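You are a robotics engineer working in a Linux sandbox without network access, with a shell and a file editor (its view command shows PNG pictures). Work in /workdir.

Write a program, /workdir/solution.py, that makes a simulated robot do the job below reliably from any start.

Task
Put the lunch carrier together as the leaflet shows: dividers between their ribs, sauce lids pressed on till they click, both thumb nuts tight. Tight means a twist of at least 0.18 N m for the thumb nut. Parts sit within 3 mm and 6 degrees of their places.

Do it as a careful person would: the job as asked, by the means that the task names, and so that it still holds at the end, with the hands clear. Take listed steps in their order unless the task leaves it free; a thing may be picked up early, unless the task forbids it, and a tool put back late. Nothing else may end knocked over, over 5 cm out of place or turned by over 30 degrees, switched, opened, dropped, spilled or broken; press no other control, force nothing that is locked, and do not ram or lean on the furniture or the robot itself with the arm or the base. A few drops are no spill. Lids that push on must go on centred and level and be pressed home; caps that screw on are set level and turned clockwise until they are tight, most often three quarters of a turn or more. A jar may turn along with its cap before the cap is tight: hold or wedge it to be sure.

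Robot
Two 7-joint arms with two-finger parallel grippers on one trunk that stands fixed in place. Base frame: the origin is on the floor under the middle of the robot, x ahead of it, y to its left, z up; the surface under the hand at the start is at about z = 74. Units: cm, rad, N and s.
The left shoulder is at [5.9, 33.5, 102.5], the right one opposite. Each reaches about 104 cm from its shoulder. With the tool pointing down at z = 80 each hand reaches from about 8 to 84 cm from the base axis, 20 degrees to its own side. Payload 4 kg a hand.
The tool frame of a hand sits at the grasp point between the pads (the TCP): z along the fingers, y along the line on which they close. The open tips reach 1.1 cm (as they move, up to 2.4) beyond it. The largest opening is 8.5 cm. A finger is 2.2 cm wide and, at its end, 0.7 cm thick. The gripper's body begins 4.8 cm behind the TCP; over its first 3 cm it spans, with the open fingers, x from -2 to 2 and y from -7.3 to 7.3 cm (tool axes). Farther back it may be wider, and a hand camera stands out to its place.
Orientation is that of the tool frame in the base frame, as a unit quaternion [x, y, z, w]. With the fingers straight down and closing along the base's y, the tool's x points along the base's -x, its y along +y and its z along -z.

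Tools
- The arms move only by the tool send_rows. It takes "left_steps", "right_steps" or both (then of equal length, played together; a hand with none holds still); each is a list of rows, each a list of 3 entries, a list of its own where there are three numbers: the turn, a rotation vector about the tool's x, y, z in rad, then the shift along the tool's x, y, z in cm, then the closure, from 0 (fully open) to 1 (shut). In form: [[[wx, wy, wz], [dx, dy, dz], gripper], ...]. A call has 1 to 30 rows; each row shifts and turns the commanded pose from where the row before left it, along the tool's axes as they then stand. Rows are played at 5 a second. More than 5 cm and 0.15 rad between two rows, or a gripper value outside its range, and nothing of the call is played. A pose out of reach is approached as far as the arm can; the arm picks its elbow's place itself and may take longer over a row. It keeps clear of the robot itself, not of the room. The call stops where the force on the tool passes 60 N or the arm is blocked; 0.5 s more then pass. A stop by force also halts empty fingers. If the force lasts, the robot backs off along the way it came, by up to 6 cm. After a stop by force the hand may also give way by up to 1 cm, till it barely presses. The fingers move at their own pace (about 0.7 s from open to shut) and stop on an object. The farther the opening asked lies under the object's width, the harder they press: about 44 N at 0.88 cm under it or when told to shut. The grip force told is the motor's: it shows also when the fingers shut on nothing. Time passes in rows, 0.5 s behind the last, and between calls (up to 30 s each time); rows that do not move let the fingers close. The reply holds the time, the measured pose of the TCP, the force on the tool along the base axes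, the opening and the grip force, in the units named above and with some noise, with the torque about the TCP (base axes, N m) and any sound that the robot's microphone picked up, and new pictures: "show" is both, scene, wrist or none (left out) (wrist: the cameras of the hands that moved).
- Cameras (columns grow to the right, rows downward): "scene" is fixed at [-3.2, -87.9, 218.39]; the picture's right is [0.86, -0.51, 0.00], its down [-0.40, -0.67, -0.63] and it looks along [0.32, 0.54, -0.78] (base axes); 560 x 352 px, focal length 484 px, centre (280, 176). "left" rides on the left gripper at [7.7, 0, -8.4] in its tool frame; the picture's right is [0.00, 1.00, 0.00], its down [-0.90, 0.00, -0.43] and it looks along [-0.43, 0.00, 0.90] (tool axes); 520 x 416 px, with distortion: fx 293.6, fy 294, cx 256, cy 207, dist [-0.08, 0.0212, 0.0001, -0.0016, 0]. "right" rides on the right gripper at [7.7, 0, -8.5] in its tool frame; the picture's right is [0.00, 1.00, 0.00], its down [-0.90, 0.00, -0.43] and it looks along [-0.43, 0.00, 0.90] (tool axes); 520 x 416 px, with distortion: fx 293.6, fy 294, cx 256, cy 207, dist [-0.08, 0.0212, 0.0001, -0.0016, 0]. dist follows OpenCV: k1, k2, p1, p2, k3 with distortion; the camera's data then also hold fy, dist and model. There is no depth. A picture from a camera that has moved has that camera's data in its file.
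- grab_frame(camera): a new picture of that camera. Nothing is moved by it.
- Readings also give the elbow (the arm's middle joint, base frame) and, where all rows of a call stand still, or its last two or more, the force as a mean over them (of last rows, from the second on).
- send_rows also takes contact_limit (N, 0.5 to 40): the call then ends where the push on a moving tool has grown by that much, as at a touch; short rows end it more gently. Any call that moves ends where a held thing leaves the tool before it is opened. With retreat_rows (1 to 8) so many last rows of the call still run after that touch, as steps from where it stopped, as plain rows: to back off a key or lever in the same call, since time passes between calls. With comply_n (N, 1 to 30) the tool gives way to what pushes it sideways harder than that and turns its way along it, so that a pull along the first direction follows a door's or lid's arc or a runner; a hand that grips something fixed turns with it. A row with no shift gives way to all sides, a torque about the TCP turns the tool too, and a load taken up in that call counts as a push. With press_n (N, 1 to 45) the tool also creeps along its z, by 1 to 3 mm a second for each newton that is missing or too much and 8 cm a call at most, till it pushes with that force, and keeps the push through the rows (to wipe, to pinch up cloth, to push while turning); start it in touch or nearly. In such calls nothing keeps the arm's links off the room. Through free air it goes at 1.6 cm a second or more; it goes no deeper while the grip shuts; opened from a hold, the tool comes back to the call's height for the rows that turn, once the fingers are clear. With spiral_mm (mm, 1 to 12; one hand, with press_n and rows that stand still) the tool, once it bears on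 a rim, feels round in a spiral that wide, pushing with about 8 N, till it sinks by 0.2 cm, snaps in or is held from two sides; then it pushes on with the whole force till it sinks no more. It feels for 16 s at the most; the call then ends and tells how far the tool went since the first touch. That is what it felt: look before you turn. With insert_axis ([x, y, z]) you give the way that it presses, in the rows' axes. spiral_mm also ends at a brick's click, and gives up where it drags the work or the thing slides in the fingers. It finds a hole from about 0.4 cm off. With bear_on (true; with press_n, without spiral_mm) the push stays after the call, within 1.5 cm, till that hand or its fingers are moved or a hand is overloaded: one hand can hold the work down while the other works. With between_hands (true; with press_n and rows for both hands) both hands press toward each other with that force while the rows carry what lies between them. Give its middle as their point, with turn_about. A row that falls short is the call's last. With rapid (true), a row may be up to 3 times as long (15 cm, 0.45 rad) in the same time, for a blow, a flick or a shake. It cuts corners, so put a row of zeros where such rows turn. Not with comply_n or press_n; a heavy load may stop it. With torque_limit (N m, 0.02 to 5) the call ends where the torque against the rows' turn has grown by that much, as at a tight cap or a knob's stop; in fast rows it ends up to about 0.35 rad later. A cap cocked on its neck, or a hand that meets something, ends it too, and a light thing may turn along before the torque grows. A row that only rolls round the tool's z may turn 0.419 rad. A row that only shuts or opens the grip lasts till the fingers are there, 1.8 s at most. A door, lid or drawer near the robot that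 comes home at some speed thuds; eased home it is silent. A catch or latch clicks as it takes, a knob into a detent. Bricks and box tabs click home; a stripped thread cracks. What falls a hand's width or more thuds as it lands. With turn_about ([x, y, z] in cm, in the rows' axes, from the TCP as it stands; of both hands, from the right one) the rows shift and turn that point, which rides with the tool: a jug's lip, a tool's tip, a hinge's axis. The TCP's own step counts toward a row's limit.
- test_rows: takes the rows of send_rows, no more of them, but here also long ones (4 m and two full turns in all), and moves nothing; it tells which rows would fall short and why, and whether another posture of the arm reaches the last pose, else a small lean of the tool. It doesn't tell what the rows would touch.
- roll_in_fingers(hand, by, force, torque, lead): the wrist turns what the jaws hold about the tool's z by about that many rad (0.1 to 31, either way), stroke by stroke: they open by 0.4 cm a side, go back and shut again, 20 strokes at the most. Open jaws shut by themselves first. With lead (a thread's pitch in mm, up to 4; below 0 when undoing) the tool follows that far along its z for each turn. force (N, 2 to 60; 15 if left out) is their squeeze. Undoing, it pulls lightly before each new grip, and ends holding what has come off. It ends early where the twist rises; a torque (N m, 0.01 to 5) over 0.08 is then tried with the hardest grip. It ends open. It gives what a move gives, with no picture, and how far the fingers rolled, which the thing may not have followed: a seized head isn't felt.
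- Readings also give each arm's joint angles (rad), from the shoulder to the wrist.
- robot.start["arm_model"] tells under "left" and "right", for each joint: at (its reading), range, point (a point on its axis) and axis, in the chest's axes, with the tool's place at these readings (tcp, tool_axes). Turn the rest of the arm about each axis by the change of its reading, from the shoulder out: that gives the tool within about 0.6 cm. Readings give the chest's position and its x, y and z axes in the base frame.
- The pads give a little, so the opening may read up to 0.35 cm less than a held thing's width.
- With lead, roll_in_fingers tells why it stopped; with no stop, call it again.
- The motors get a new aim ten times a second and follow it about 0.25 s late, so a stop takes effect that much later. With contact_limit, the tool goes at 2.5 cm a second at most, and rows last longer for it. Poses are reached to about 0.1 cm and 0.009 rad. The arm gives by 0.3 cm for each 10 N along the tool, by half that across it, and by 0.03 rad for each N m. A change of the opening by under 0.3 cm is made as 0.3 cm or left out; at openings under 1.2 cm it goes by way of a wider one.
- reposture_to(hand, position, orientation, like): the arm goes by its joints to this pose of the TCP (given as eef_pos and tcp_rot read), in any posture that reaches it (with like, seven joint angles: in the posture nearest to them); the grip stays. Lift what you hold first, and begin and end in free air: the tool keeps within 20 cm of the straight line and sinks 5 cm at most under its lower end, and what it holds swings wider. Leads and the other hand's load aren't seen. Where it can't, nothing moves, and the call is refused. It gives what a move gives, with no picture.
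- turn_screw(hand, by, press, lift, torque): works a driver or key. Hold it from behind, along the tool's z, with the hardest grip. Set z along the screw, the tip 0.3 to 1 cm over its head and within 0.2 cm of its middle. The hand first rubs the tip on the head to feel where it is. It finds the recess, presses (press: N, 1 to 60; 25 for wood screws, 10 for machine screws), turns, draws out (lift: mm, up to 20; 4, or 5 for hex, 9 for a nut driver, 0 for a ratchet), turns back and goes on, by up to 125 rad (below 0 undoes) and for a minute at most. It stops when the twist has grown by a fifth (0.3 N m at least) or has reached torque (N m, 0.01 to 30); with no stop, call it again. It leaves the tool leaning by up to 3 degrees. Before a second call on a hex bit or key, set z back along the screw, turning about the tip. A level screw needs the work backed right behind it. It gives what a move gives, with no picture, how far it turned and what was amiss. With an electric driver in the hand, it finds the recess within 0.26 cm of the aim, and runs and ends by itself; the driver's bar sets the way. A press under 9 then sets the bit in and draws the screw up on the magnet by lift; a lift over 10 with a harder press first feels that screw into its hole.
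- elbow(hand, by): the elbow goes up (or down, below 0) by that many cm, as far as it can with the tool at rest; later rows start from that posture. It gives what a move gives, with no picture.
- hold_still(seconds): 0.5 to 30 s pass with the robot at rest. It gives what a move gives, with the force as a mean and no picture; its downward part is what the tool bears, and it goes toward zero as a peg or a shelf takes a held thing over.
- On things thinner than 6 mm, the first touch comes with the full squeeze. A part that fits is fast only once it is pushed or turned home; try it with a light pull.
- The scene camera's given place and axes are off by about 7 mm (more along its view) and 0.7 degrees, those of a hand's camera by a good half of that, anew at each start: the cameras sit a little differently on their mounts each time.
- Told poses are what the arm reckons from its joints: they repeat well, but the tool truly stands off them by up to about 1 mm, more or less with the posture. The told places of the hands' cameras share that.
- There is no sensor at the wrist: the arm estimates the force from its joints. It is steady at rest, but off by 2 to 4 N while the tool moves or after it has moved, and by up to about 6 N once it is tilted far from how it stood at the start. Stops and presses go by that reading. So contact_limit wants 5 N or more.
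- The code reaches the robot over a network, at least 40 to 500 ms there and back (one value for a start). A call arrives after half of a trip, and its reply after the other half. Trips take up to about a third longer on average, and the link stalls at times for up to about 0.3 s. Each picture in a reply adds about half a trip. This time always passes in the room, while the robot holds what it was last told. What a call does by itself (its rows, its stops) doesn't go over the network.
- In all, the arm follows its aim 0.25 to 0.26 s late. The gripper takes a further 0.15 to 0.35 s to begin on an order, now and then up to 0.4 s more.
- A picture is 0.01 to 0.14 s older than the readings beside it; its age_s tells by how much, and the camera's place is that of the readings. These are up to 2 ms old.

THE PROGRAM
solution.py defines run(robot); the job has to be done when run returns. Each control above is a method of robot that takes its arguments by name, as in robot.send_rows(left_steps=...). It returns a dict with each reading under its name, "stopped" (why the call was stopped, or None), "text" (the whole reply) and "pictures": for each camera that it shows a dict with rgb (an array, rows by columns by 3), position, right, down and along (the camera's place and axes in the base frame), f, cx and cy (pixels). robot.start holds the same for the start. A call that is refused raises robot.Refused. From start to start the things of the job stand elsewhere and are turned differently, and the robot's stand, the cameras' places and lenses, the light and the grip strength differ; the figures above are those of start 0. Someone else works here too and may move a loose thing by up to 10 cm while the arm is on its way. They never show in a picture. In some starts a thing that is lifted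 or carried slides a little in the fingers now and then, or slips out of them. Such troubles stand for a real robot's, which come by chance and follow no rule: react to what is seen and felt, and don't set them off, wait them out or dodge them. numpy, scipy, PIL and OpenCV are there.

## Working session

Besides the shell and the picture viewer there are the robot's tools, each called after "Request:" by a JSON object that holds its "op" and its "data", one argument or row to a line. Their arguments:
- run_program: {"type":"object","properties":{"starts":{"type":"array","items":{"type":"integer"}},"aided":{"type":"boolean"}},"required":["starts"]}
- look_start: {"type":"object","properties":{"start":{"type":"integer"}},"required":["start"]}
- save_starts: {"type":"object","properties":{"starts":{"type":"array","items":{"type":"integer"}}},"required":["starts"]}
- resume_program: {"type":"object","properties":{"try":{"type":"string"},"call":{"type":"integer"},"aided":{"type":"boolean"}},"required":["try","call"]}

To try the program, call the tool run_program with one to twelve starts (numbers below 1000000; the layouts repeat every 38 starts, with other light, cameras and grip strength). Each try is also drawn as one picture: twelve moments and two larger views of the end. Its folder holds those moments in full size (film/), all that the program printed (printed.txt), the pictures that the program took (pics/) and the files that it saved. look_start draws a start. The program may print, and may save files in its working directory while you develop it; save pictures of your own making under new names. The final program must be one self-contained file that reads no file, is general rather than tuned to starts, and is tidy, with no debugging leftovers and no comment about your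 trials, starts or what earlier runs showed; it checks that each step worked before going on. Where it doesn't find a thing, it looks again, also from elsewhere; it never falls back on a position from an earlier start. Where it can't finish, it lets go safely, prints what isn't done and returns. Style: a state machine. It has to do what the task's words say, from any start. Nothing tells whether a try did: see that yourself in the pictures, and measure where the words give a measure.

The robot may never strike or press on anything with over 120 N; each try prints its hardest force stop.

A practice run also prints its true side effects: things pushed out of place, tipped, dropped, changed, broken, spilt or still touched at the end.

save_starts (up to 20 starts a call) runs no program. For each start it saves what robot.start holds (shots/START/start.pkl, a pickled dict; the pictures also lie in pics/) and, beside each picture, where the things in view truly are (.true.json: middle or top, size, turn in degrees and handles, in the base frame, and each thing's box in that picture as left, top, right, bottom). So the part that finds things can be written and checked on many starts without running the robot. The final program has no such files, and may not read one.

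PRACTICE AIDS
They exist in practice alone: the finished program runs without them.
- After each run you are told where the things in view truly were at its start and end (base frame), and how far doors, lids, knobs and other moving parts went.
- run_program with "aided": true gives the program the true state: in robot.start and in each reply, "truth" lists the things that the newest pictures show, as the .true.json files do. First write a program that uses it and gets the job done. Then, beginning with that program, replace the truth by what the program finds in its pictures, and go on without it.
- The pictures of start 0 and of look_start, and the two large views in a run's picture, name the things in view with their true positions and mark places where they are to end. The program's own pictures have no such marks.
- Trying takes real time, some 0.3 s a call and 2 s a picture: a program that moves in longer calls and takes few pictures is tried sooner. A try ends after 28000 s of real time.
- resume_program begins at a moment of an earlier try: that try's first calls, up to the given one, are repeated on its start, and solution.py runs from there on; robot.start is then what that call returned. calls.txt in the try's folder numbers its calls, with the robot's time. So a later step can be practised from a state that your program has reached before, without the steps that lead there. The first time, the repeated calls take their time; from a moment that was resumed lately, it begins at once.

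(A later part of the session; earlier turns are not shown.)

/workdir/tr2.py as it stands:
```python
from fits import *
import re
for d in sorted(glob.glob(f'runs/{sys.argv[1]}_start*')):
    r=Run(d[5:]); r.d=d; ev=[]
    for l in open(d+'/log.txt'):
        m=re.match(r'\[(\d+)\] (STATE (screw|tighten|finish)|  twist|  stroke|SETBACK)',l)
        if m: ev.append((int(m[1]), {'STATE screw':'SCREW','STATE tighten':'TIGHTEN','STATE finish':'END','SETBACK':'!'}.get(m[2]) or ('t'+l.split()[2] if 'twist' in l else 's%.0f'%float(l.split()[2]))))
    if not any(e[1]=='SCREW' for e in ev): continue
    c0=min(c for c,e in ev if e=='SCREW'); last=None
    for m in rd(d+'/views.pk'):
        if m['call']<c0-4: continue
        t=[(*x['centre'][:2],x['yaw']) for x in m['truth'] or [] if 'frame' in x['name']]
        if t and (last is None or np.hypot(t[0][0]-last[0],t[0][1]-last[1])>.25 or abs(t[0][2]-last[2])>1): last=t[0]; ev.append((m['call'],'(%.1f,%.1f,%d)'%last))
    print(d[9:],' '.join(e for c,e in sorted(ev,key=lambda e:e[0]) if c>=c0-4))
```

```bash
cd /workdir; cat src/f_arm.py
```

```text
# ---------------------------------------------------------------- the hand's bulk

DOWN = np.diag([-1.0, 1.0, -1.0])
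FULL_GAP = 8.5


def tool_pose(position, yaw, lean=0.0):
    """A tool pointing down, its camera toward the robot at yaw 0.  A lean raises the camera."""
    return pose(position, rot(UP * yaw) @ DOWN @ rot(Y * lean))


def hand_boxes(gap):
    """Lower and upper corners of boxes in the tool frame that enclose one half (y > 0) of the hand."""
    tip, half = tip_reach(gap), gap / 2
    spans = np.array([
        (-1.1, 1.1, half, half + 0.7, tip - 3.75, tip),
        (-0.8, 0.8, half, half + 1.35, tip - 3.75, tip - 0.6),
        (-1.4, 1.4, half, half + 2.5, tip - 5.4, tip - 3.4),
        (-2.0, 2.0, half, half + 3.2, -4.8, tip - 4.9),
        (-2.0, 2.0, -1.0, max(6.4, half + 3.1), -9.0, -4.6),
        (-3.2, 3.2, -1.0, 4.3, -10.0, -7.4),
        (6.3, 9.6, -1.0, 1.2, -11.7, -8.55),
        (5.8, 6.6, -1.0, 0.5, -13.0, -10.4),
        (4.8, 5.8, -1.0, 0.5, -13.0, -10.7),
        (3.4, 4.8, -1.0, 0.5, -13.0, -11.15),
        (-5.35, -3.4, -1.0, 1.6, -12.1, -8.3),
        (3.5, 6.9, -1.0, 4.5, -16.5, -14.15)])
    return spans[:, 0::2], spans[:, 1::2]


def box_distance(points, low, high):
    beyond = np.maximum(low - points, points - high)
    return np.linalg.norm(np.maximum(beyond, 0), axis=-1) + np.minimum(beyond.max(-1), 0)


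def box_corners(low, high):
    return np.array([np.where(pick, high, low) for pick in np.ndindex(2, 2, 2)]).reshape(-1, 3)


class Obstacles:
    """The parts as clouds of small balls, the table, and the leaflet that leans behind them."""

    def __init__(self, items, back):
        self.balls = np.vstack([apply(T, shape.balls) for shape, T in items] + [np.zeros((0, 3))])
        self.radii = np.hstack([shape.radii for shape, _ in items] + [np.zeros(0)])
        self.back = back

    def with_hand(self, tools, gap):
        """Adds the other hand in each of these poses."""
        corners = box_corners(*hand_boxes(gap))
        points = np.vstack([corners, corners * (1, -1, 1), np.outer(np.arange(-35, -10, 2.5), UP)])
        radii = np.where(np.arange(len(points)) < 2 * len(corners), 0.3, 4.7)
        self.balls = np.vstack([self.balls, *(apply(tool, points) for tool in tools)])
        self.radii = np.hstack([self.radii, *(radii for _ in tools)])
        return self

    def clearance(self, tool, gap, load=None):
        """The least distance of the hand, and of a (shape, pose in the hand) load, from anything."""
        low, high = hand_boxes(gap)
        corners = box_corners(low, high)
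        corners = apply(tool, np.vstack([corners, corners * (1, -1, 1)]))
        least = (self.back + 0.35 * (corners[:, 2] - TABLE) - corners[:, 0]).min()
        least = min(least, corners[:, 2].min() - TABLE + 1.0)
        near = np.linalg.norm(self.balls[:, :2] - tool[:2, 3], axis=1) < 22
        if near.any():
            local, radii = apply(inv(tool), self.balls[near]), self.radii[near]
            folded = np.column_stack([local[:, 0], np.abs(local[:, 1]), local[:, 2]])
            radial = np.linalg.norm(local[:, :2], axis=1)
            distance = box_distance(folded[:, None], low, high).min(1)
            for radius, z in ((3.6, -10.0), (4.7, -14.2)):
                distance = np.minimum(distance, np.maximum(radial - radius, local[:, 2] - z))
            if load:
                distance = np.minimum(distance, box_distance(apply(inv(load[1]), local), *load[0].box))
            least = min(least, (distance - radii).min())
        return float(least)


# ---------------------------------------------------------------- moving an arm

class Setback(Exception):
    """A step did not go as it should."""


class Arm:
    """One arm: its latest readings, where it can go, and straight moves made of rows."""
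    STRETCH, WRIST = 73.0, 31.0

    def __init__(self, robot, name):
        self.robot, self.name, self.side = robot, name, 1 if name == "left" else -1
        chest = pose(robot.start["chest position"], np.transpose(robot.start["chest axes"]))
        self.shoulder = apply(chest, (5.9, 33.5 * self.side, 0.0))
        self.camera = Camera(robot.start["pictures"][name])
        self.parking = tool_pose((40, 46 * self.side, 106), self.side * 60 * DEG)
        self.asked, self.heard = FULL_GAP, ""
        self.read(robot.start)

    def read(self, reply):
        self.reply, self.stopped = reply, reply.get("stopped")
        turn = Rotation.from_quat(reply[self.name + "_tcp_rot"]).as_matrix()
        self.tool = pose(reply[self.name + "_eef_pos"], turn)
        self.gap = max(0.0, reply[self.name + "_finger_gap"])
        self.force = np.array(reply[self.name + "_wrist_force"])
        self.torque = np.array(reply[self.name + "_ft_torque"])
        self.heard += str(reply.get("heard") or "")

    def span(self, T):
        """From the shoulder to the wrist."""
        return T[:3, 3] - self.WRIST * T[:3, 2] - self.shoulder

    def azimuth(self, T):
        span = self.span(T)
        return math.atan2(span[1], span[0])

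    def attitude(self, T):
        """The tool's swing away from straight down, and its yaw as the last joint counts it."""
        axis = np.cross(-UP, T[:3, 2])
        swing = unit(axis) * math.atan2(np.linalg.norm(axis), -T[2, 2])
        middle = self.azimuth(T) + self.side * 165 * DEG
        return swing, middle + wrap(yaw_of(rot(-swing) @ T[:3, :3] @ DOWN) - middle)

    def reaches(self, T, spare=0.0):
        span, wound = self.span(T), self.side * (self.attitude(T)[1] - self.azimuth(T))
        length = np.linalg.norm(span)
        if not (30 < length < self.STRETCH - spare and 8 * DEG < wound < 320 * DEG):
            return False
        bend = math.acos((length ** 2 + 31.4 ** 2 - 42.1 ** 2) / (2 * 31.4 * length))
        rise = math.asin(span[2] / length) - 0.8 * bend
        forearm = heading(self.azimuth(T)) * math.cos(rise) + UP * math.sin(rise)
        return forearm @ T[:3, 2] > math.cos(112 * DEG)

    def drawn_in(self, T):
        """T, brought toward the shoulder at the same height if it lies too far out."""
        span = self.span(T)
        excess = np.linalg.norm(span[:2]) - math.sqrt(max((self.STRETCH - 0.3) ** 2 - span[2] ** 2, 400))
        return moved(T, -heading(self.azimuth(T)) * max(excess, 0.0))

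    def between(self, A, B, shares):
        """Poses on the way from A to B that keep the last joint inside its range."""
        (swing_a, yaw_a), (swing_b, yaw_b) = self.attitude(A), self.attitude(B)
        return [pose(A[:3, 3] + s * (B - A)[:3, 3],
                     rot(swing_a + s * (swing_b - swing_a)) @ rot(UP * (yaw_a + s * (yaw_b - yaw_a))) @ DOWN)
                for s in shares]

    def effort(self, A, B, shift, turn):
        """How many steps of the given size lead from A to B."""
        (swing_a, yaw_a), (swing_b, yaw_b) = self.attitude(A), self.attitude(B)
        angle = math.hypot(np.linalg.norm(swing_b - swing_a), yaw_b - yaw_a)
        return max(np.linalg.norm((B - A)[:3, 3]) / shift, angle / turn)

    def rows(self, targets, pace):
        """Rows from the present pose through the targets, easing in and out of each."""
        rows, start = [], self.tool
        for target in targets:
            effort = self.effort(start, target, pace, 0.125)
            steps = np.ones(max(1, math.ceil(effort)))
            if effort * pace > 3:
                steps = np.hstack([0.25, 0.6, steps[1:], 0.6, 0.25])
            poses = [start] + self.between(start, target, np.cumsum(steps) / steps.sum())
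            for A, B in zip(poses, poses[1:]):
                step = inv(A) @ B
                rows.append([rotvec(step).tolist(), step[:3, 3].tolist(), self.closure])
            start = target
        return rows

    def rest(self, count=1):
        return [[[0.0] * 3, [0.0] * 3, self.closure]] * count

    def roll(self, angle, step):
        """Rows that turn the tool about its own axis."""
        count = max(1, math.ceil(abs(angle) / step))
        return [[[0.0, 0.0, angle / count], [0.0] * 3, self.closure]] * count

    def regrip(self, opening, angle, advance=0.0):
        """Rows that open the fingers, turn and advance the tool along its own axis and shut them again."""
        self.asked = opening
        rows = self.rest() + self.roll(angle, 0.33) + [[[0.0] * 3, [0.0, 0.0, advance], self.closure]]
        self.asked = 0.0
        return rows + self.rest()

    def send(self, rows, show=None, **options):
        """Plays the rows.  True if nothing stopped them."""
        for first in range(0, len(rows), 30):
            if show and first + 30 >= len(rows):
                options["show"] = show
            self.read(self.robot.send_rows(**{self.name + "_steps": rows[first:first + 30]}, **options))
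            if "left the tool" in (self.stopped or ""):
                raise Setback("it slipped out of the fingers")
            if self.stopped:
                break
        return not self.stopped

    def is_at(self, T):
        return np.linalg.norm((self.tool - T)[:3, 3]) < 0.8 and np.linalg.norm(rotvec(inv(self.tool) @ T)) < 0.06

    def move(self, *targets, pace=4.5):
        """A move through free air."""
        for _ in range(2):
            if not self.send(self.rows(targets, pace)):
                raise Setback(f"the {self.name} hand met something on its way")
            if self.is_at(targets[-1]):
                return
            log("  short", (self.tool - targets[-1])[:3, 3], self.reply["text"][:300])  #dbg
            targets = targets[-1:]
            if np.linalg.norm((self.tool - targets[0])[:3, 3]) > 3:
                break
        raise Setback(f"the {self.name} arm fell short")

    def feel(self, target, limit=7, pace=0.5):
        """A slow move that ends at a touch.  True if it got through."""
        for _ in range(4):
            before = self.tool
            if self.send(self.rows([target], pace), contact_limit=limit):
                return True
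            if np.linalg.norm((self.tool - before)[:3, 3]) < 0.2:
                break
        return False

    def settle(self, target, tolerance=0.04):
        """Goes to the target and corrects what friction in the joints leaves over.  False at a touch."""
        for _ in range(5):
            error = (self.tool - target)[:3, 3]
            if math.hypot(*error[:2]) < tolerance and abs(error[2]) < 0.15 \
                    and np.linalg.norm(rotvec(inv(self.tool) @ target)) < 0.006:
                break
            if not self.feel(moved(target, 0.25 * error * (np.linalg.norm(error) < 0.3)), 10):
                return False
        return True

    def unwind(self, T):
        """Goes to T in the plain posture: elbow up, and the last joint as `attitude` counts it."""
        wound = self.side * (self.attitude(T)[1] - self.azimuth(T))
        like = [-self.side * self.azimuth(T) - 0.1, 0.3, -0.4, 1.6, 0.1, 1.3, math.pi - wound]
        try:
            self.read(self.robot.reposture_to(hand=self.name, position=T[:3, 3].tolist(), like=like,
                                              orientation=Rotation.from_matrix(T[:3, :3]).as_quat().tolist()))
        except self.robot.Refused as refusal:  #dbg
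            log("REFUSED", refusal)  #dbg
        except self.robot.Refused:
            pass
        self.move(T)

    @property
    def closure(self):
        return float(np.clip(1 - self.asked / FULL_GAP, 0, 1))

    def grip(self, gap):
        self.asked = gap
        self.send(self.rest(2))

    @property
    def holding(self):
        return self.gap > self.asked + 0.13 and self.reply[self.name + "_grasp_force"] > 4

    def look(self):
        """A picture from where the hand stands."""
        self.send(self.rest(), show="wrist")
        view = view_of(self.camera, self.reply["pictures"][self.name], self.tool[:3, 3], self.gap)
        self.tool = view.tool
        record(self, view)  #dbg
        return view
```

```bash
cd /workdir; python ver.py 026; python tr2.py 026
```

```text
start42 15 divider0:0.22/+0.1 cup0:0.19/+0.0 cap0:0.19/-0.0 lid2:0.20/-0.1
start44 15 
start46 15 
start49 12 
start53 15 cap0:0.20/+0.1
start56 2 divider1:1.12/-0.1/t10
start58 15 
start60 15 divider0:0.22/+0.1 lid0:0.20/-0.0 cup0:0.19/+0.0 cap0:0.19/-0.0
start64 15 lid0:0.22/-0.0 cup1:0.23/+0.0 cap1:0.23/-0.0 lid2:0.22/-0.1
start67 15 lid2:0.20/-0.1
start72 15 
start73 15 
start42 (55.0,0.0,-45) SCREW (65.1,-9.1,142) ! SCREW ! ! ! ! ! ! ! ! !
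start44 SCREW (49.1,15.0,-45) SCREW TIGHTEN s100 s100 s100 s55 t0.1 t0.32 TIGHTEN s100 s84 t0.4 TIGHTEN s9 t0.11 t0.39 END
start46 SCREW (52.0,8.0,134) SCREW TIGHTEN s100 s17 t0.0 t0.12 t0.12 t0.04 t-0.02 t0.07 t0.06 t0.05 s34 s29 t0.35 TIGHTEN s100 s91 t0.24 t0.25 t0.23 t0.23 t0.22 TIGHTEN s6 t0.29 t0.21 t0.19 t0.11 t0.11 t0.32 END
start53 (52.1,8.1,136) SCREW (51.8,8.2,135) SCREW ! SCREW TIGHTEN s100 s67 t0.11 t-0.02 t-0.08 t-0.07 t-0.09 t0.34 TIGHTEN s21 t0.1 t0.05 t0.07 t0.05 t0.03 t0.27 t0.31 TIGHTEN s34 t0.13 t0.09 t0.07 t-0.06 t-0.01 t-0.04 t0.33 END
start58 (51.9,8.0,-46) SCREW SCREW TIGHTEN s100 s69 t0.06 t0.08 t0.37 TIGHTEN s100 s61 t0.07 t-0.04 t-0.16 t0.24 t0.54 TIGHTEN s12 t-0.01 t-0.22 t0.15 t0.41 END
start60 (54.1,3.1,-45) SCREW (53.2,2.8,-53) SCREW TIGHTEN s100 s100 s100 s99 s39 t0.44 TIGHTEN s100 s100 s65 t0.08 t0.05 t0.18 t0.12 t0.16 t0.12 t0.11 t0.0 s35 s40 t0.2 t0.33 TIGHTEN s39 t0.25 t0.35 END
start64 (53.0,7.0,136) SCREW (52.5,6.9,132) SCREW TIGHTEN s100 s100 s100 s100 s25 t0.08 t0.05 t-0.01 t-0.08 t-0.21 t0.12 t0.39 TIGHTEN s4 t0.33 TIGHTEN s26 t-0.27 t-0.29 t-0.14 t0.1 t0.05 t0.02 t0.4 END
start67 (56.0,8.1,-46) SCREW SCREW TIGHTEN s100 s64 t0.18 t0.27 t0.15 t0.29 t0.5 TIGHTEN s100 s61 t0.7 TIGHTEN s17 t0.07 t0.04 t0.02 t0.25 t0.29 t0.72 END
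start72 SCREW (55.2,5.0,-46) SCREW (54.4,4.8,-52) ! TIGHTEN s100 s100 s61 t0.14 t0.06 t0.08 t0.06 t0.1 t0.03 t-0.04 t-0.04 s34 s21 t0.12 t-0.03 t0.02 t0.05 t0.21 t0.34 TIGHTEN s100 s100 s100 s51 t0.17 t0.4 TIGHTEN s20 t0.14 t0.08 t-0.04 t0.01 t0.19 t0.38 END
start73 SCREW (55.0,14.0,-45) SCREW (54.8,14.1,-47) ! ! ! ! ! ! ! !
```

```bash
cd /workdir; cat lg.sh; grep -n "STATE screw" runs/026_start42/log.txt; grep -n "STATE screw" runs/026_start42/log.txt | head -1; awk '/== nut/{f=1} f' runs/026_start42/log.txt | cut -c1-200 | head -70
```

```text
#!/bin/bash
# lg.sh RUN from to [regex-exclude]
awk -v a=${2:-0} -v b=${3:-99999} '{n=substr($1,2)+0; if(n>=a&&n<=b)print}' runs/$1*/log.txt | grep -vE "CHECKPOINT|     sup |STATE (fetch|grasp|release|choose|lower|carry|check)|mount${4:+|$4}" | cut -c1-${W:-170}
519:[445] STATE screw nut 850.9
586:[518] STATE screw nut 1100.6
519:[445] STATE screw nut 850.9
```

```bash
cd /workdir; cat tr.py; cat harness.py; tail -30 runs/026_start42/moves.txt | cut -c1-220
```

```text
from fits import *
r=Run(sys.argv[1]); last=None
for c in sorted(r.bycall):
    if c<int(sys.argv[3]): continue
    t=[(x['centre'],x['yaw'],x['tilt']) for x in r.bycall[c]['truth'] or [] if sys.argv[2] in x['name']]
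    if t and t!=last: last=t; print(c,*t)


# ================= dev harness
import pickle as _pk, os as _os, time as _tm, traceback as _tb
np.set_printoptions(precision=2, suppress=True, linewidth=200)
DEV = {}
_S = dict(calls=0, views=[], log=None, shown=0, live=False, truths=[])
KIND = {'lunch carrier frame': 'frame', 'enamel pot': 'pot', 'steel pot lid': 'lid', 'pot divider': 'divider', 'sauce cup': 'cup', 'sauce lid': 'cap', 'handle bar': 'bar', 'thumb nut': 'nut'}
def kind_of(n):
    for k, v in KIND.items():
        if n.endswith(k): return v
def true_parts(T):
    return [(kind_of(t['name']), level(t['centre'][0], t['centre'][1], t['foot_top_z'][0], t['yaw'] * DEG), t['name']) for t in T if kind_of(t['name'])]
def desc(T): return f'{T[0,3]:.2f},{T[1,3]:.2f},{T[2,3]:.2f} yaw {yaw_of(T)/DEG:.1f} tilt {tilt_of(T)/DEG:.1f}'
def log(*a):
    if not _S['live']:
        if DEV.get('echo'): print(*a)
        return
    with open('log.txt', 'a') as f: print(f"[{_S['calls']}]", *[round(x, 2) if isinstance(x, float) else x for x in a], file=f)
def record(arm, view):
    view.call = _S['calls']
    if _S['live']:
        with open('views.pk', 'ab') as f: _pk.dump(dict(call=_S['calls'], hand=arm.name, tool=view.tool, gap=view.gap, mount=arm.camera.mount, truth=arm.reply.get('truth')), f)
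def show(views, shape, T, others=(), tag=''):
    if _S['live']:
        with open('fits.pk', 'ab') as f:
            nm = {id(s): k for k, s in SHAPES.items()}
            _pk.dump(dict(call=_S['calls'], views=[(v.call, [(nm[id(s)], P) for s, P in v.load]) for v in views], kind=nm[id(shape)], T=T, others=[(nm[id(s)], P) for s, P in others], tag=tag), f)
class _P(_pk.Pickler):
    def persistent_id(s, o):
        if isinstance(o, _Robot): return 'robot'
        if isinstance(o, Shape): return 'S' + [k for k, v in SHAPES.items() if v is o][0]
        if isinstance(o, type) and o.__name__ in globals() and globals()[o.__name__] is o and o.__module__ == __name__: return 'C' + o.__name__
        if isinstance(o, dict) and 'pictures' in o: return 'reply'
        if isinstance(o, View): return 'none'
class _U(_pk.Unpickler):
    def persistent_load(s, i):
        if i == 'none': return None
        return s.robot if i == 'robot' else s.robot.start if i == 'reply' else SHAPES[i[1:]] if i[0] == 'S' else globals()[i[1:]]
def checkpoint(job, tag, **extra):
    if _S['live']:
        with open(f"ck_{_S['calls']}.pk", 'wb') as f: _P(f).dump((job, extra))
        log('CHECKPOINT', tag)
def restore(robot, path):
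    u = _U(open(path, 'rb')); u.robot = robot
    job, extra = u.load()
    _S['calls'] = int(path.split('_')[-1][:-3])
    return job, extra
class _Robot:
    def __init__(s, r): s._r = r; s.start = r.start; s.Refused = r.Refused
    def __getattr__(s, n):
        f = getattr(s._r, n)
        def call(*a, **k):
            r = f(*a, **k); _S['calls'] += 1
            h = k.get('hand') or ('left' if 'left_steps' in k else 'right')
            if r.get('stopped') and 'as much as was asked' not in r['stopped']: log('   STOP', n, r['stopped'])
            with open('moves.txt', 'a') as o: print(f"[{_S['calls']}]", n, h, len(k.get(h + '_steps', [])), {x: y for x, y in k.items() if 'steps' not in x and x != 'hand'}, r[h + '_eef_pos'], 'F', r[h + '_wrist_force'], 'T', r[h + '_ft_torque'], 'gap', r[h + '_finger_gap'], r[h + '_grasp_force'], r.get('stopped') or '', '|', ' '.join(l for l in r['text'].splitlines() if not l.startswith(('left', 'right', 'chest', 'time_s', 'stop', 'truth'))), file=o)
            for key in r:
                if not (key.startswith(('left', 'right', 'chest', 'stops so far')) or key in ('stopped', 'text', 'time_s', 'pictures', 'truth')) and not key.startswith('stopped'): log('   KEY', key[:200], str(r[key])[:200])
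            return r
        return call
_final_run = globals().get('run')
def run(robot):
    _S['live'] = True
    robot = _Robot(robot); t0 = _tm.time()
    try:
        if 'script' in DEV:
            g = dict(globals()); exec(open('/workdir/exp/' + DEV['script'] + '.py').read(), g); g['main'](robot)
        else: _final_run(robot)
    except Exception:
        log(_tb.format_exc()); print(_tb.format_exc()[-600:])
    log('END real', _tm.time() - t0, 'cpu', _tm.process_time())
[522] send_rows right 30 {} [70.35, -13.28, 95.47] F [1.6, 1.5, -1.2] T [-0.16, 0.1, 0.05] gap 3.47 0.0  | 
[523] send_rows right 30 {} [70.41, -13.27, 95.46] F [-0.1, 1.2, -1.5] T [-0.04, -0.13, 0.09] gap 3.44 0.1  | 
[524] send_rows right 30 {} [70.36, -13.25, 95.41] F [0.3, 1.5, -0.8] T [-0.15, -0.01, 0.02] gap 3.41 0.0  | 
[525] send_rows right 30 {} [70.45, -13.3, 95.33] F [0.0, 0.6, -2.2] T [0.01, -0.01, -0.02] gap 3.44 0.0  | 
[526] send_rows right 30 {} [70.4, -13.3, 95.23] F [1.7, 0.6, -1.3] T [0.06, 0.11, 0.11] gap 2.6 32.4  | 
[527] send_rows right 30 {} [70.39, -13.35, 95.19] F [3.8, -1.2, -2.1] T [-0.09, 0.13, 0.18] gap 2.48 32.4  | 
[528] send_rows right 30 {} [70.41, -13.32, 95.16] F [2.6, 1.0, -1.6] T [-0.17, 0.24, 0.02] gap 2.57 32.5  | 
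[529] send_rows right 30 {} [70.46, -13.35, 95.12] F [2.5, -0.3, -2.0] T [0.02, 0.01, 0.02] gap 2.57 33.0  | 
[530] send_rows right 30 {} [70.34, -13.25, 95.02] F [2.0, 0.9, -0.6] T [-0.05, 0.33, 0.08] gap 3.44 0.0  | 
[531] send_rows right 30 {} [70.42, -13.34, 95.02] F [1.1, 0.4, 0.0] T [-0.07, 0.05, 0.19] gap 3.47 0.0  | 
[532] send_rows right 7 {} [70.38, -13.37, 94.93] F [4.8, -0.7, -0.4] T [-0.33, 0.45, 0.18] gap 2.6 32.9  | 
[533] send_rows right 2 {} [70.4, -13.3, 94.97] F [1.4, 0.1, -1.3] T [-0.16, 0.18, 0.09] gap 3.47 0.0  | 
[534] send_rows right 6 {} [69.74, -13.59, 100.49] F [0.8, 0.0, -3.0] T [0.07, 0.06, 0.02] gap 3.47 0.1  | 
[535] send_rows right 2 {} [69.74, -13.59, 100.47] F [0.8, 0.2, -2.9] T [0.06, 0.07, 0.03] gap 8.53 0.1  | 
[536] send_rows right 1 {'show': 'wrist'} [69.74, -13.59, 100.47] F [0.6, 0.1, -2.8] T [0.06, 0.04, 0.03] gap 8.53 0.0  | 
[537] send_rows right 6 {} [66.32, -5.22, 100.96] F [-1.5, 0.4, -1.0] T [0.12, -0.36, 0.1] gap 8.53 0.1  | 
[538] send_rows right 2 {} [66.34, -5.25, 100.93] F [-1.5, 0.5, -1.0] T [0.1, -0.35, 0.1] gap 8.53 0.1  | 
[539] send_rows right 1 {'show': 'wrist'} [66.34, -5.25, 100.94] F [-1.5, 0.3, -1.0] T [0.11, -0.36, 0.11] gap 8.53 0.0  | 
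[540] send_rows right 17 {} [64.8, -10.68, 97.98] F [0.8, 1.0, -1.7] T [-0.2, 0.03, 0.02] gap 8.53 0.2  | 
[541] send_rows right 1 {'show': 'wrist'} [64.8, -10.66, 98.02] F [0.8, 0.8, -1.3] T [-0.15, 0.04, 0.05] gap 8.53 0.0  | 
[542] send_rows right 18 {} [40.11, -45.99, 106.0] F [0.9, 0.1, -2.1] T [-0.02, 0.08, -0.04] gap 8.53 0.1  | 
[543] send_rows left 20 {} [60.41, 0.56, 98.01] F [-1.1, 0.0, 1.2] T [0.04, -0.16, 0.06] gap 8.53 0.2  | 
[544] send_rows left 1 {'show': 'wrist'} [60.41, 0.57, 98.0] F [-1.2, 0.5, 0.8] T [-0.04, -0.16, 0.06] gap 8.53 0.0  | 
[545] send_rows left 16 {} [64.42, -0.5, 98.0] F [-1.0, -1.5, -0.6] T [0.24, -0.16, -0.11] gap 8.53 0.1  | 
[546] send_rows left 1 {'show': 'wrist'} [64.43, -0.48, 98.01] F [-1.0, -1.5, -0.6] T [0.24, -0.16, -0.11] gap 8.53 0.0  | 
[547] send_rows left 16 {} [65.44, 3.68, 97.99] F [-1.0, -0.4, 0.7] T [0.11, -0.14, -0.02] gap 8.53 0.0  | 
[548] send_rows left 1 {'show': 'wrist'} [65.45, 3.68, 98.0] F [-1.0, -0.5, 0.9] T [0.11, -0.14, -0.02] gap 8.53 0.1  | 
[549] send_rows left 30 {} [42.75, 40.78, 106.02] F [-0.6, -0.5, -0.9] T [0.12, -0.08, -0.02] gap 8.53 0.0  | 
[550] send_rows left 4 {} [39.85, 46.01, 105.98] F [-0.5, 0.1, -0.5] T [0.12, -0.05, 0.01] gap 8.53 0.0  | 
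[551] send_rows right 1 {} [39.98, -46.02, 105.96] F [1.0, -1.1, -1.5] T [0.17, 0.08, 0.09] gap 8.53 0.0  | 
```

```bash
cd /workdir; W=180 ./lg.sh 026_start42 400 560 | head -90; python tr.py 026_start42 nut 400; python tr.py 026_start42 bar 400;  python tr.py 026_start42 frame 400
```

```text
[401]   refit lid 55.17,-0.14,90.08 yaw 14.9 tilt 0.2 moved [ 0.04 -0.04 -0.03] sup 0.69 264 [0.01 0.01 0.02]
[401]   rel [-0.05 -0.04 -0.1 ] tilt 0.18 yaw 0.0
[401] ==  bar right 3.24 0.00,0.00,5.28 yaw 180.0 tilt 0.0 to 55.04,-0.16,91.77 yaw 135.2 tilt 0.0
[403]   refit bar 52.37,-18.68,74.76 yaw 99.3 tilt 0.4 moved [ 0.    0.02 -0.1 ] sup 0.55 105 [0.04 0.03 0.11]
[405]   refit bar 52.34,-18.69,74.72 yaw 99.6 tilt 0.4 moved [-0.02 -0.01 -0.04] sup 0.54 225 [0.02 0.02 0.06]
[407]   last look [0.01 0.01 0.02] 0.52 120
[409]   at grasp [ 0.01  0.04 -0.03] gap 1.55 32.6
[411]   held bar [ 0.03 -0.03  0.02] [ 0.56 -0.57 -0.03] 1.55
[413]   held bar [-0.01  0.03 -0.01] [-0.55  0.56 -0.17] 1.55
[413]   refit frame 55.02,-0.09,73.96 yaw 135.0 tilt 0.1 moved [-0.01  0.03 -0.02] sup 0.43 83 [0.07 0.05 0.07]
[415]   held bar [-0.02 -0.04 -0.  ] [0.1  0.09 0.71] 1.55
[415]   refit frame 55.04,-0.09,73.96 yaw 135.0 tilt 0.1 moved [ 0.02  0.   -0.01] sup 0.43 97 [0.05 0.05 0.07]
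[417]   settled [-0.    0.02  2.16] [-0.19 -0.27 -0.04] [ 1.9 -0.3 -2.1]
[419]   seated [-0.03  0.03 -0.07] [-0.6 -0.8  1.2]
[426]   refit bar 55.02,-0.03,91.75 yaw 135.6 tilt 0.6 moved [0.02 0.07 0.07] sup 0.63 217 [0.02 0.02 0.04]
[426]   refit frame 54.98,-0.10,74.01 yaw 135.0 tilt 0.1 moved [-0.06 -0.01  0.06] sup 0.5 148 [0.04 0.04 0.06]
[426]   rel [ 0.02 -0.06 -0.05] tilt 0.65 yaw 0.55
[426] ==  nut right 4.02 0.00,0.00,2.84 yaw -75.0 tilt 0.0 to 59.63,-4.75,92.23 yaw 135.0 tilt 0.0
[428]   refit nut 55.93,-29.73,74.84 yaw -3.1 tilt 2.1 moved [-0.04  0.    0.1 ] sup 0.67 42 [0.09 0.05 0.21]
[430]   refit nut 55.93,-29.70,74.81 yaw -3.1 tilt 1.2 moved [-0.    0.03 -0.03] sup 0.72 84 [0.05 0.05 0.06]
[434]   last look [0.05 0.06 0.03] 0.57 42
[436]   at grasp [0.03 0.03 0.04] gap 2.39 32.8
[438]   held nut [ 0.02 -0.02 -0.11] [-0.  -3.9  0. ] 2.39
[440]   held nut [-0.01  0.01  0.09] [-0.02  3.62 -0.  ] 2.39
[440]   refit bar 55.05,-0.03,91.71 yaw 135.5 tilt 0.7 moved [ 0.03 -0.01 -0.04] sup 0.62 88 [0.03 0.02 0.07]
[440]   refit frame 54.99,-0.13,74.02 yaw 135.0 tilt 0.1 moved [-0.02 -0.03  0.01] sup 0.56 93 [0.04 0.05 0.05]
[442]   held nut [-0. -0.  0.] [-0.01  0.04  0.  ] 2.39
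[442]   refit bar 55.04,-0.04,91.74 yaw 135.5 tilt 0.8 moved [0.01 0.02 0.03] sup 0.63 156 [0.02 0.02 0.03]
[442]   refit frame 54.99,-0.14,74.02 yaw 135.0 tilt 0.1 moved [-0.01 -0.02 -0.  ] sup 0.54 98 [0.04 0.05 0.05]
[445]   settled [0.03 0.02 1.67] [ 0.   -0.09  0.12] [ 1.3 -0.2 -1.1]
[445] STATE screw nut 850.9
[447]   on rod 0.62 [ 0.9 -0.2 -0.5]
[459]   run down 21 0.04 [ 4.   1.7 -1.2]
[466]   refit nut 59.93,-5.05,92.29 yaw 135.0 tilt 0.4 moved [ 0.3  -0.28  0.05] sup 0.55 84 [0.05 0.04 0.05]
[466]   refit bar 55.52,-0.64,91.77 yaw 134.1 tilt 0.8 moved [ 0.49 -0.57  0.03] sup 0.07 107 [0.07 0.08 0.13]
[466]   rods [0.0, 0.0]
[466]   carrier 65.06,-9.23,74.02 yaw 141.5 tilt 0.1
[466]   rel [13.18 -0.07  0.05] tilt 0.35 yaw 0.0
[466] SETBACK it does not sit in its place
[466] STATE recover nut 966.0
[468] STATE search nut 969.3
[474]   refit bar 65.11,-9.17,91.78 yaw 141.9 tilt 0.6 moved [ 0.02 -0.01  0.04] sup 0.36 195 [0.02 0.02 0.04]
[474]   refit frame 65.17,-9.11,74.03 yaw 141.6 tilt 0.1 moved [0.09 0.14 0.01] sup 0.5 224 [0.03 0.03 0.03]
[474]     candidates nut ['0.30 59.70,-7.73,73.39 yaw 3.0 tilt 0.9', '0.18 40.43,8.84,75.48 yaw -3.0 tilt 2.8', '0.17 70.10,-16.60,74.29 yaw -3.0 tilt 0.7']
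[474]     candidates nut ['0.29 47.45,-13.38,75.04 yaw -41.2 tilt 86.0', '0.26 47.44,-10.42,75.07 yaw -45.9 tilt 86.6', '0.24 58.38,-13.93,90.67 yaw 20.5 tilt 70.5', '0.24 47.44,-7
[481]     candidates nut ['0.52 69.12,-6.56,74.94 yaw -0.1 tilt 4.2', '0.39 59.91,-5.20,73.26 yaw -3.0 tilt 0.8', '0.33 63.58,-5.01,73.73 yaw 0.0 tilt 1.8']
[481]     candidates nut ['0.41 58.84,-3.99,75.22 yaw 55.8 tilt 99.3', '0.33 62.92,-4.04,75.74 yaw 46.2 tilt 117.9']
[488]     candidates nut ['0.26 41.49,-3.05,75.26 yaw -3.0 tilt 1.1']
[488]     candidates nut ['0.26 62.20,-6.01,92.06 yaw -49.9 tilt 119.9', '0.26 57.15,-28.33,90.68 yaw 19.3 tilt 70.3', '0.19 45.11,-17.37,74.89 yaw 15.2 tilt 77.6']
[492]   refit bar 65.13,-9.19,91.92 yaw 142.3 tilt 0.6 moved [-0.07 -0.16  0.14] sup 0.45 127 [0.03 0.02 0.05]
[492]   refit frame 65.17,-9.14,74.05 yaw 142.1 tilt 0.2 moved [0.07 0.13 0.02] sup 0.57 166 [0.03 0.03 0.1 ]
[492]     candidates nut ['0.37 59.79,-5.22,73.32 yaw 3.0 tilt 3.3', '0.21 90.92,-6.72,74.68 yaw -3.0 tilt 0.2']
[492]     candidates nut ['0.26 62.33,2.40,93.45 yaw -6.3 tilt 58.8', '0.24 61.00,2.52,93.50 yaw -163.4 tilt 104.8', '0.13 66.36,-5.64,91.14 yaw -6.6 tilt 90.9']
[499]     candidates nut ['0.49 62.91,-12.89,74.17 yaw -0.0 tilt 1.0', '0.30 63.47,-5.05,73.83 yaw 0.0 tilt 1.9', '0.26 29.51,7.51,75.14 yaw -3.0 tilt 0.5']
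[499]     candidates nut ['0.37 60.30,-5.52,74.80 yaw 39.6 tilt 82.4', '0.37 58.82,-4.13,75.04 yaw 53.2 tilt 98.1', '0.25 60.25,-7.77,74.02 yaw -34.5 tilt 73.9', '0.23 58.27,-6.92,
[499]   located nut 62.91,-12.89,74.17 yaw -0.0 tilt 1.0 0.49
[499] ==  nut right 4.94 0.00,0.00,2.84 yaw -75.0 tilt 0.0 to 70.34,-13.23,92.27 yaw 142.1 tilt 0.0
[501]   refit nut 58.75,-36.43,74.72 yaw -0.0 tilt 1.1 moved [ 1.16  0.96 -0.03] sup 0.02 42 [0.17 0.18 0.3 ]
[501]     candidates nut ['0.84 57.16,-45.35,74.84 yaw 0.0 tilt 0.4']
[501]   located nut 57.16,-45.35,74.84 yaw 0.0 tilt 0.4 0.84
[501] ==  nut right 4.98 0.00,0.00,2.84 yaw -75.0 tilt 0.0 to 70.34,-13.23,92.27 yaw 142.1 tilt 0.0
[503]   refit nut 57.20,-45.36,74.88 yaw -0.0 tilt 0.5 moved [ 0.05 -0.01  0.05] sup 0.72 42 [0.08 0.05 0.2 ]
[505]   refit nut 57.15,-45.37,74.75 yaw -0.0 tilt 0.8 moved [-0.05 -0.01 -0.13] sup 0.76 84 [0.04 0.05 0.06]
[507]   last look [-0.01 -0.    0.04] 0.58 42
[509]   at grasp [ 0.05  0.06 -0.04] gap 2.45 32.8
[511]   held nut [-0.1  0.  -0.1] [-0.12 -7.94 -0.01] 2.45
[514]   held nut [ 0.07 -0.01  0.06] [0.09 7.71 0.01] 2.45
[514]   refit bar 65.09,-9.16,91.82 yaw 141.5 tilt 0.6 moved [-0.11 -0.1  -0.09] sup 0.52 50 [0.04 0.07 0.12]
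[514]   refit frame 65.37,-8.86,74.05 yaw 138.7 tilt 0.1 moved [0.31 0.37 0.  ] sup 0.59 62 [0.09 0.09 0.14]
[516]   held nut [-0.01  0.01 -0.  ] [ 0.03  0.09 -0.  ] 2.45
[516]   refit bar 65.09,-9.12,91.73 yaw 141.8 tilt 0.6 moved [-0.32 -0.34 -0.09] sup 0.56 79 [0.03 0.05 0.07]
[516]   refit frame 65.16,-9.10,74.04 yaw 141.7 tilt 0.2 moved [ 0.1   0.1  -0.01] sup 0.57 136 [0.04 0.04 0.08]
[518]   settled [ 0.   -0.    1.66] [ 0.04 -0.2  -0.16] [ 0.8  0.3 -1.8]
[518] STATE screw nut 1100.6
[520]   on rod 0.58 [ 1.1  0.9 -1.6]
[532]   run down 21 -0.09 [ 4.8 -0.7 -0.4]
[539]   refit nut 70.43,-13.37,92.13 yaw 141.7 tilt 0.3 moved [ 0.11 -0.12 -0.13] sup 0.46 84 [0.05 0.05 0.06]
[539]   refit bar 65.26,-9.18,91.68 yaw 141.2 tilt 0.6 moved [ 0.07 -0.16 -0.05] sup 0.46 137 [0.03 0.02 0.08]
[539]   rel [-0.01 -0.18 -0.13] tilt 0.31 yaw 0.0
[539] SETBACK there is no way to take it to its place
[539] STATE recover nut 1219.2
[539] STATE search nut 1219.2
[541]   refit bar 65.21,-9.30,91.65 yaw 141.4 tilt 0.5 moved [-0.05 -0.12 -0.03] sup 0.34 86 [0.03 0.03 0.07]
[541]   refit frame 65.28,-9.21,74.03 yaw 140.9 tilt 0.1 moved [ 0.1   0.16 -0.  ] sup 0.44 75 [0.06 0.06 0.05]
[541]     candidates nut ['0.26 47.36,-5.55,73.08 yaw -3.0 tilt 1.0']
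[541]     candidates nut ['0.28 63.74,-13.76,91.30 yaw -22.7 tilt 75.1', '0.18 59.73,-5.07,91.84 yaw 62.1 tilt 90.3']
[548]   refit bar 65.33,-9.16,91.84 yaw 141.7 tilt 0.5 moved [ 0.02 -0.02  0.2 ] sup 0.46 159 [0.02 0.02 0.03]
[548]   refit frame 65.34,-9.11,74.02 yaw 141.0 tilt 0.1 moved [ 0.04  0.12 -0.01] sup 0.53 210 [0.03 0.03 0.04]
[548]   at seat? 60.18,-5.01,92.23 yaw 138.0 tilt 2.5 0.42
[548]   rel [-0.01  0.   -0.01] tilt 2.49 yaw 0.0
401 ([56.0, -29.6, 75.6], -11.0, 0) ([57.6, -37.3, 75.6], 127.0, 0)
438 ([56.0, -29.6, 79.1], -11.0, 0) ([57.6, -37.3, 75.6], 127.0, 0)
440 ([52.0, -8.3, 96.3], 22.0, 4) ([57.6, -37.3, 75.6], 127.0, 0)
442 ([59.6, -4.7, 95.2], 22.0, 0) ([57.6, -37.3, 75.6], 127.0, 0)
463 ([60.0, -5.0, 93.0], 116.0, 0) ([57.2, -45.3, 75.6], 131.0, 0)
511 ([60.0, -5.0, 93.0], 116.0, 0) ([57.2, -45.3, 79.2], 130.0, 1)
514 ([60.0, -5.0, 93.0], 116.0, 0) ([63.1, -17.7, 95.8], -13.0, 9)
516 ([60.0, -5.0, 93.0], 116.0, 0) ([70.3, -13.2, 95.3], -16.0, 1)
536 ([60.2, -5.0, 93.0], 115.0, 0) ([70.4, -13.3, 92.9], 46.0, 0)
401 ([52.4, -18.6, 77.2], 100.0, 0)
411 ([52.3, -18.6, 80.7], 100.0, 0)
413 ([62.0, 2.9, 97.8], 135.0, 1)
415 ([55.0, -0.1, 97.0], 135.0, 0)
423 ([55.0, 0.0, 94.2], 135.0, 0)
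463 ([65.1, -9.1, 94.2], -38.0, 0)
536 ([65.3, -9.2, 94.2], -39.0, 0)
401 ([55.0, 0.0, 83.8], -45.0, 0)
463 ([65.1, -9.1, 83.8], 142.0, 0)
536 ([65.3, -9.2, 83.8], 141.0, 0)
```

```bash
cd /workdir; awk '{n=substr($1,2)+0; if(n>=444&&n<=466)print}' runs/026_start42/moves.txt | cut -c1-200
```

```text
[444] send_rows right 1 {'contact_limit': 10} [59.61, -4.69, 96.75] F [1.6, -0.6, -0.8] T [0.25, 0.16, 0.08] gap 2.39 32.9  | 
[445] send_rows right 1 {'contact_limit': 10} [59.67, -4.75, 96.77] F [1.3, -0.2, -1.1] T [0.11, 0.13, 0.02] gap 2.39 33.5  | 
[446] send_rows right 6 {'contact_limit': 5} [59.62, -4.79, 95.72] F [0.9, -0.4, -0.5] T [0.13, 0.08, 0.1] gap 2.39 33.1 stopped in row 6 (right hand): the force on the tool changed by as much as was 
[447] send_rows right 2 {'contact_limit': 5} [59.62, -4.79, 95.72] F [0.9, -0.2, -0.5] T [0.12, 0.07, 0.1] gap 2.39 32.6 stopped in row 2 (right hand): the force on the tool changed by as much as was 
[448] send_rows right 30 {} [59.61, -4.81, 95.67] F [0.4, 1.6, -0.5] T [-0.09, 0.01, 0.08] gap 2.6 33.0  | 
[449] send_rows right 30 {} [59.63, -4.85, 95.65] F [0.6, -0.7, -1.9] T [0.17, 0.05, 0.1] gap 3.44 0.0  | 
[450] send_rows right 30 {} [59.65, -4.83, 95.53] F [1.0, 1.4, -2.5] T [-0.31, 0.03, 0.02] gap 3.41 0.1  | 
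[451] send_rows right 30 {} [59.54, -4.81, 95.48] F [1.2, 2.7, -2.9] T [-0.26, 0.17, 0.11] gap 3.41 0.0  | 
[452] send_rows right 30 {} [59.59, -4.79, 95.48] F [1.6, 0.7, -2.1] T [-0.03, 0.12, 0.15] gap 3.44 0.1  | 
[453] send_rows right 30 {} [59.63, -4.83, 95.36] F [1.8, -2.1, -0.9] T [0.17, 0.03, 0.06] gap 2.6 32.7  | 
[454] send_rows right 30 {} [59.61, -4.77, 95.24] F [0.0, -0.1, -1.9] T [0.13, -0.31, 0.11] gap 2.39 32.8  | 
[455] send_rows right 30 {} [59.61, -4.82, 95.23] F [2.0, -0.6, -1.3] T [0.16, 0.16, 0.13] gap 2.57 32.5  | 
[456] send_rows right 30 {} [59.65, -4.85, 95.24] F [2.0, -1.2, -1.3] T [0.02, 0.01, 0.03] gap 2.51 33.1  | 
[457] send_rows right 30 {} [59.64, -4.81, 95.15] F [1.1, -0.1, -2.6] T [0.06, 0.16, 0.25] gap 3.44 0.0  | 
[458] send_rows right 30 {} [59.66, -4.84, 95.14] F [2.2, 1.4, -1.0] T [0.12, 0.21, 0.03] gap 3.44 1.4  | 
[459] send_rows right 7 {} [59.72, -4.84, 95.14] F [4.0, 1.7, -1.2] T [0.07, 0.18, 0.25] gap 2.45 33.2  | 
[460] send_rows right 2 {} [59.58, -4.84, 95.08] F [0.9, 1.1, -1.6] T [-0.08, 0.18, -0.03] gap 3.44 0.0  | 
[461] send_rows right 6 {} [59.68, -4.82, 100.65] F [0.0, -1.3, -1.1] T [0.26, -0.18, 0.03] gap 3.44 0.0  | 
[462] send_rows right 2 {} [59.68, -4.83, 100.63] F [0.0, -1.2, -1.1] T [0.25, -0.17, 0.04] gap 8.53 0.0  | 
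[463] send_rows right 1 {'show': 'wrist'} [59.68, -4.83, 100.63] F [0.1, -1.4, -1.1] T [0.25, -0.16, 0.04] gap 8.53 0.0  | 
[464] send_rows right 7 {} [58.41, -14.83, 101.01] F [0.4, 1.6, -2.2] T [-0.2, 0.05, 0.13] gap 8.53 0.1  | 
[465] send_rows right 2 {} [58.42, -14.77, 101.03] F [0.1, 1.5, -2.0] T [-0.2, 0.02, 0.13] gap 8.53 0.1  | 
[466] send_rows right 1 {'show': 'wrist'} [58.42, -14.77, 101.03] F [0.0, 1.5, -2.0] T [-0.21, 0.02, 0.13] gap 8.53 0.0  | 
```

```bash
cd /workdir; for s in 44 46 53 58 60 64 67 72 73; do echo "--- $s"; grep -E "on rod|run down|== +nut|STATE (screw|steady)" runs/026_start$s/log.txt | cut -c1-110 | head -12; c=$(grep "== *nut" runs/026_start$s/log.txt | head -1 | sed 's/\[\([0-9]*\)\].*/\1/'); python tr.py 026_start$s frame $c | tr '\n' ' '; echo; done
```

```text
--- 44
[452] ==  nut right 3.55 0.00,0.00,2.84 yaw -45.0 tilt 0.0 to 53.70,10.40,92.21 yaw 135.0 tilt 0.0
[474] STATE screw nut 912.1
[476]   on rod 0.71 [0.5 0.8 0.9]
[488]   run down 21 0.11 [ 2.4  0.3 -0.4]
[495] ==  nut right 3.77 0.00,0.00,2.84 yaw -45.0 tilt 0.0 to 44.47,19.79,92.18 yaw 134.6 tilt 0.0
[514] STATE screw nut 1062.5
[516]   on rod 0.64 [0.1 1.6 0.8]
[528]   run down 21 -0.02 [ 0.8  1.4 -0.3]
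[535] STATE steady None 1178.7
452 ([49.0, 15.0, 83.8], -45.0, 0) 492 ([49.1, 15.0, 83.8], -45.0, 0) 532 ([49.0, 15.1, 83.8], -46.0, 0) 
--- 46
[466] ==  nut right 3.54 0.00,0.00,2.84 yaw -45.0 tilt 0.0 to 56.55,3.30,92.18 yaw 135.0 tilt 0.0
[485] STATE screw nut 956.1
[487]   on rod 0.51 [ 1.3 -2.5  0.4]
[499]   run down 21 -0.08 [ 0.8 -1.5  1. ]
[506] ==  nut right 3.62 0.00,0.00,2.84 yaw -75.0 tilt 0.0 to 47.33,12.65,92.24 yaw 134.7 tilt 0.0
[522] STATE screw nut 1106.7
[524]   on rod 0.57 [-0.8 -1.1  1. ]
[536]   run down 21 -0.06 [-2.8 -2.7 -0.3]
[543] STATE steady None 1225.0
466 ([51.9, 7.9, 83.8], 135.0, 0) 503 ([52.0, 8.0, 83.8], 134.0, 0) 540 ([51.8, 8.0, 83.8], 133.0, 0) 
--- 53
[493] ==  nut right 3.49 0.00,0.00,2.84 yaw -75.0 tilt 0.0 to 47.34,12.70,92.19 yaw -44.4 tilt 0.0
[511] STATE screw nut 1070.5
[513]   on rod 0.7 [ 0.6  0.2 -0.2]
[525]   run down 21 0.08 [-0.3 -0.6 -0.5]
[532] ==  nut right 3.69 0.00,0.00,2.84 yaw -75.0 tilt 0.0 to 56.48,3.59,92.19 yaw -45.0 tilt 0.0
[554] STATE screw nut 1222.7
[556]   on rod 1.41 [-1.7 -0.2  1. ]
[560]   on rod 1.43 [ 0.1 -0.3  0.2]
[567]   on rod 1.43 [-0.2 -1.9 -0.1]
[571]   on rod 1.43 [ 0.  -1.   1.5]
[578]   on rod 1.42 [-0.8 -0.9  1. ]
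[585]   on rod 1.44 [-1.  -0.7  0.2]
493 ([52.1, 8.1, 83.8], 136.0, 0) 529 ([51.8, 8.2, 83.8], 135.0, 0) 616 ([51.9, 8.2, 83.8], 135.0, 0) 
--- 58
[459] ==  nut right 3.51 0.00,0.00,2.84 yaw -75.0 tilt 0.0 to 56.50,3.29,92.18 yaw 134.3 tilt 0.0
[480] STATE screw nut 1016.0
[482]   on rod 0.65 [ 0.  -0.4  0.7]
[494]   run down 21 -0.07 [ 0.6 -0.9 -1. ]
[501] ==  nut right 3.53 0.00,0.00,2.84 yaw -75.0 tilt 0.0 to 47.27,12.77,92.20 yaw 134.5 tilt 0.0
[517] STATE screw nut 1175.0
[519]   on rod 1.43 [-0.9  0.4  0.6]
[523]   on rod 1.44 [ 1.  -0.4 -0.4]
[527]   on rod 1.44 [-1.7  0.4 -0.5]
[532]   on rod 1.45 [ 0.7 -0.7  0. ]
[540]   on rod 0.68 [-0.5  0.6 -2.3]
[552]   run down 21 0.06 [-1.3 -0.7 -0.9]
459 ([51.9, 8.0, 83.8], -46.0, 0) 498 ([52.0, 8.0, 83.8], -46.0, 0) 556 ([51.8, 8.1, 83.8], -46.0, 0) 
--- 60
[442] ==  nut right 3.53 0.00,0.00,2.84 yaw -75.0 tilt 0.0 to 49.44,7.80,92.22 yaw -45.2 tilt 0.0
[458] STATE screw nut 949.6
[460]   on rod 0.75 [ 1.6 -0.7  1.4]
[472]   run down 21 0.16 [-2.7 -0.1  0. ]
[479] ==  nut right 3.62 0.00,0.00,2.84 yaw -75.0 tilt 0.0 to 57.12,-2.37,92.23 yaw -52.1 tilt 0.0
[498] STATE screw nut 1107.4
[500]   on rod 0.69 [ 1.  -0.9  2.5]
[512]   run down 21 0.04 [ 1.7 -3.3  1.8]
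[519] STATE steady None 1225.5
442 ([54.1, 3.1, 83.8], -45.0, 0) 476 ([53.2, 2.8, 83.8], -53.0, 0) 516 ([53.3, 2.8, 83.8], -53.0, 0) 
--- 64
[431] ==  nut right 3.45 0.00,0.00,2.84 yaw -75.0 tilt 0.0 to 48.25,11.58,92.13 yaw -44.0 tilt 0.0
[446] STATE screw nut 844.5
[447]   on rod 1.52 [-1.2 -0.7  0.3]
[454]   on rod 1.55 [-1.2 -1.1  0.8]
[461]   on rod 1.54 [-0.7 -2.3 -0.2]
[467]   on rod 0.79 [-3.7  0.2  1.2]
[479]   run down 21 0.23 [-3.6  0.9  2.9]
[486] ==  nut right 3.72 0.00,0.00,2.84 yaw -60.0 tilt 0.0 to 56.79,1.92,92.11 yaw -48.3 tilt 0.0
[501] STATE screw nut 1006.6
[503]   on rod 0.59 [-0.9 -1.3  1.4]
[515]   run down 21 -0.07 [ 0.3 -0.9 -0.8]
[522] STATE steady None 1121.9
431 ([53.0, 7.0, 83.8], 136.0, 0) 483 ([52.5, 6.9, 83.8], 132.0, 0) 519 ([52.6, 7.0, 83.8], 131.0, 0) 
--- 67
[447] ==  nut right 4.14 0.00,0.00,2.84 yaw -75.0 tilt 0.0 to 60.58,3.37,92.23 yaw 134.4 tilt 0.0
[462] STATE screw nut 855.5
[464]   on rod 0.71 [0.9 0.7 0.4]
[476]   run down 21 0.11 [ 0.8  0.4 -1.1]
[483] ==  nut right 4.07 0.00,0.00,2.84 yaw -75.0 tilt 0.0 to 51.41,12.71,92.26 yaw 134.4 tilt 0.0
[499] STATE screw nut 1002.4
[501]   on rod 0.59 [ 0.8 -0.3  0.6]
[513]   run down 21 -0.04 [-1.1  1.4 -0.5]
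[520] STATE steady None 1118.2
447 ([56.0, 8.1, 83.8], -46.0, 0) 480 ([56.1, 8.0, 83.8], -46.0, 0) 517 ([56.0, 8.1, 83.8], -46.0, 0) 
--- 72
[510] ==  nut right 3.74 0.00,0.00,2.84 yaw -75.0 tilt 0.0 to 59.56,0.32,92.18 yaw 134.1 tilt 0.0
[533] STATE screw nut 1185.7
[535]   on rod 0.52 [-1.1 -1.4  1. ]
[547]   run down 21 -0.09 [ 0.7 -0.7 -0.4]
[554] ==  nut right 3.88 0.00,0.00,2.84 yaw -75.0 tilt 0.0 to 50.53,9.86,92.21 yaw 134.1 tilt 0.0
[569] STATE screw nut 1340.3
[571]   on rod 0.73 [-1.5  0.   2.1]
[583]   run down 21 0.18 [-1.2  0.1  5. ]
[597] STATE steady None 1482.2
510 ([55.1, 4.9, 83.8], -46.0, 0) 551 ([55.2, 5.0, 83.8], -46.0, 0) 587 ([54.4, 4.8, 83.8], -52.0, 0) 
--- 73
[453] ==  nut left 5.36 0.00,0.00,2.84 yaw 30.0 tilt 0.0 to 59.73,9.34,92.18 yaw 135.0 tilt 0.0
[473] STATE screw nut 923.6
[474]   on rod 1.67 [ 0.4 -0.5  0.4]
[480]   on rod 1.69 [ 0.7 -1.   2.2]
[484]   on rod 1.71 [-0.1 -1.3  3.2]
[489]   on rod 1.7 [ 0.7 -0.9  2.1]
[496]   on rod 1.69 [0.8 0.  2.3]
[501]   on rod 1.68 [-0.4 -0.5  2.1]
[505]   on rod 0.89 [ 0.2 -1.5  1.7]
[517]   run down 21 0.26 [ 1.1 -1.8  1.2]
[524] ==  nut left 7.23 0.00,0.42,2.99 yaw 90.0 tilt 10.0 to 63.00,27.00,74.00 yaw 0.0 tilt 0.0
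[548] ==  nut left 4.46 0.00,0.00,2.84 yaw 75.0 tilt 0.0 to 50.46,18.62,92.19 yaw 134.8 tilt 0.0
453 ([55.0, 14.0, 83.8], -45.0, 0) 581 ([54.8, 14.1, 83.8], -47.0, 0) 
```

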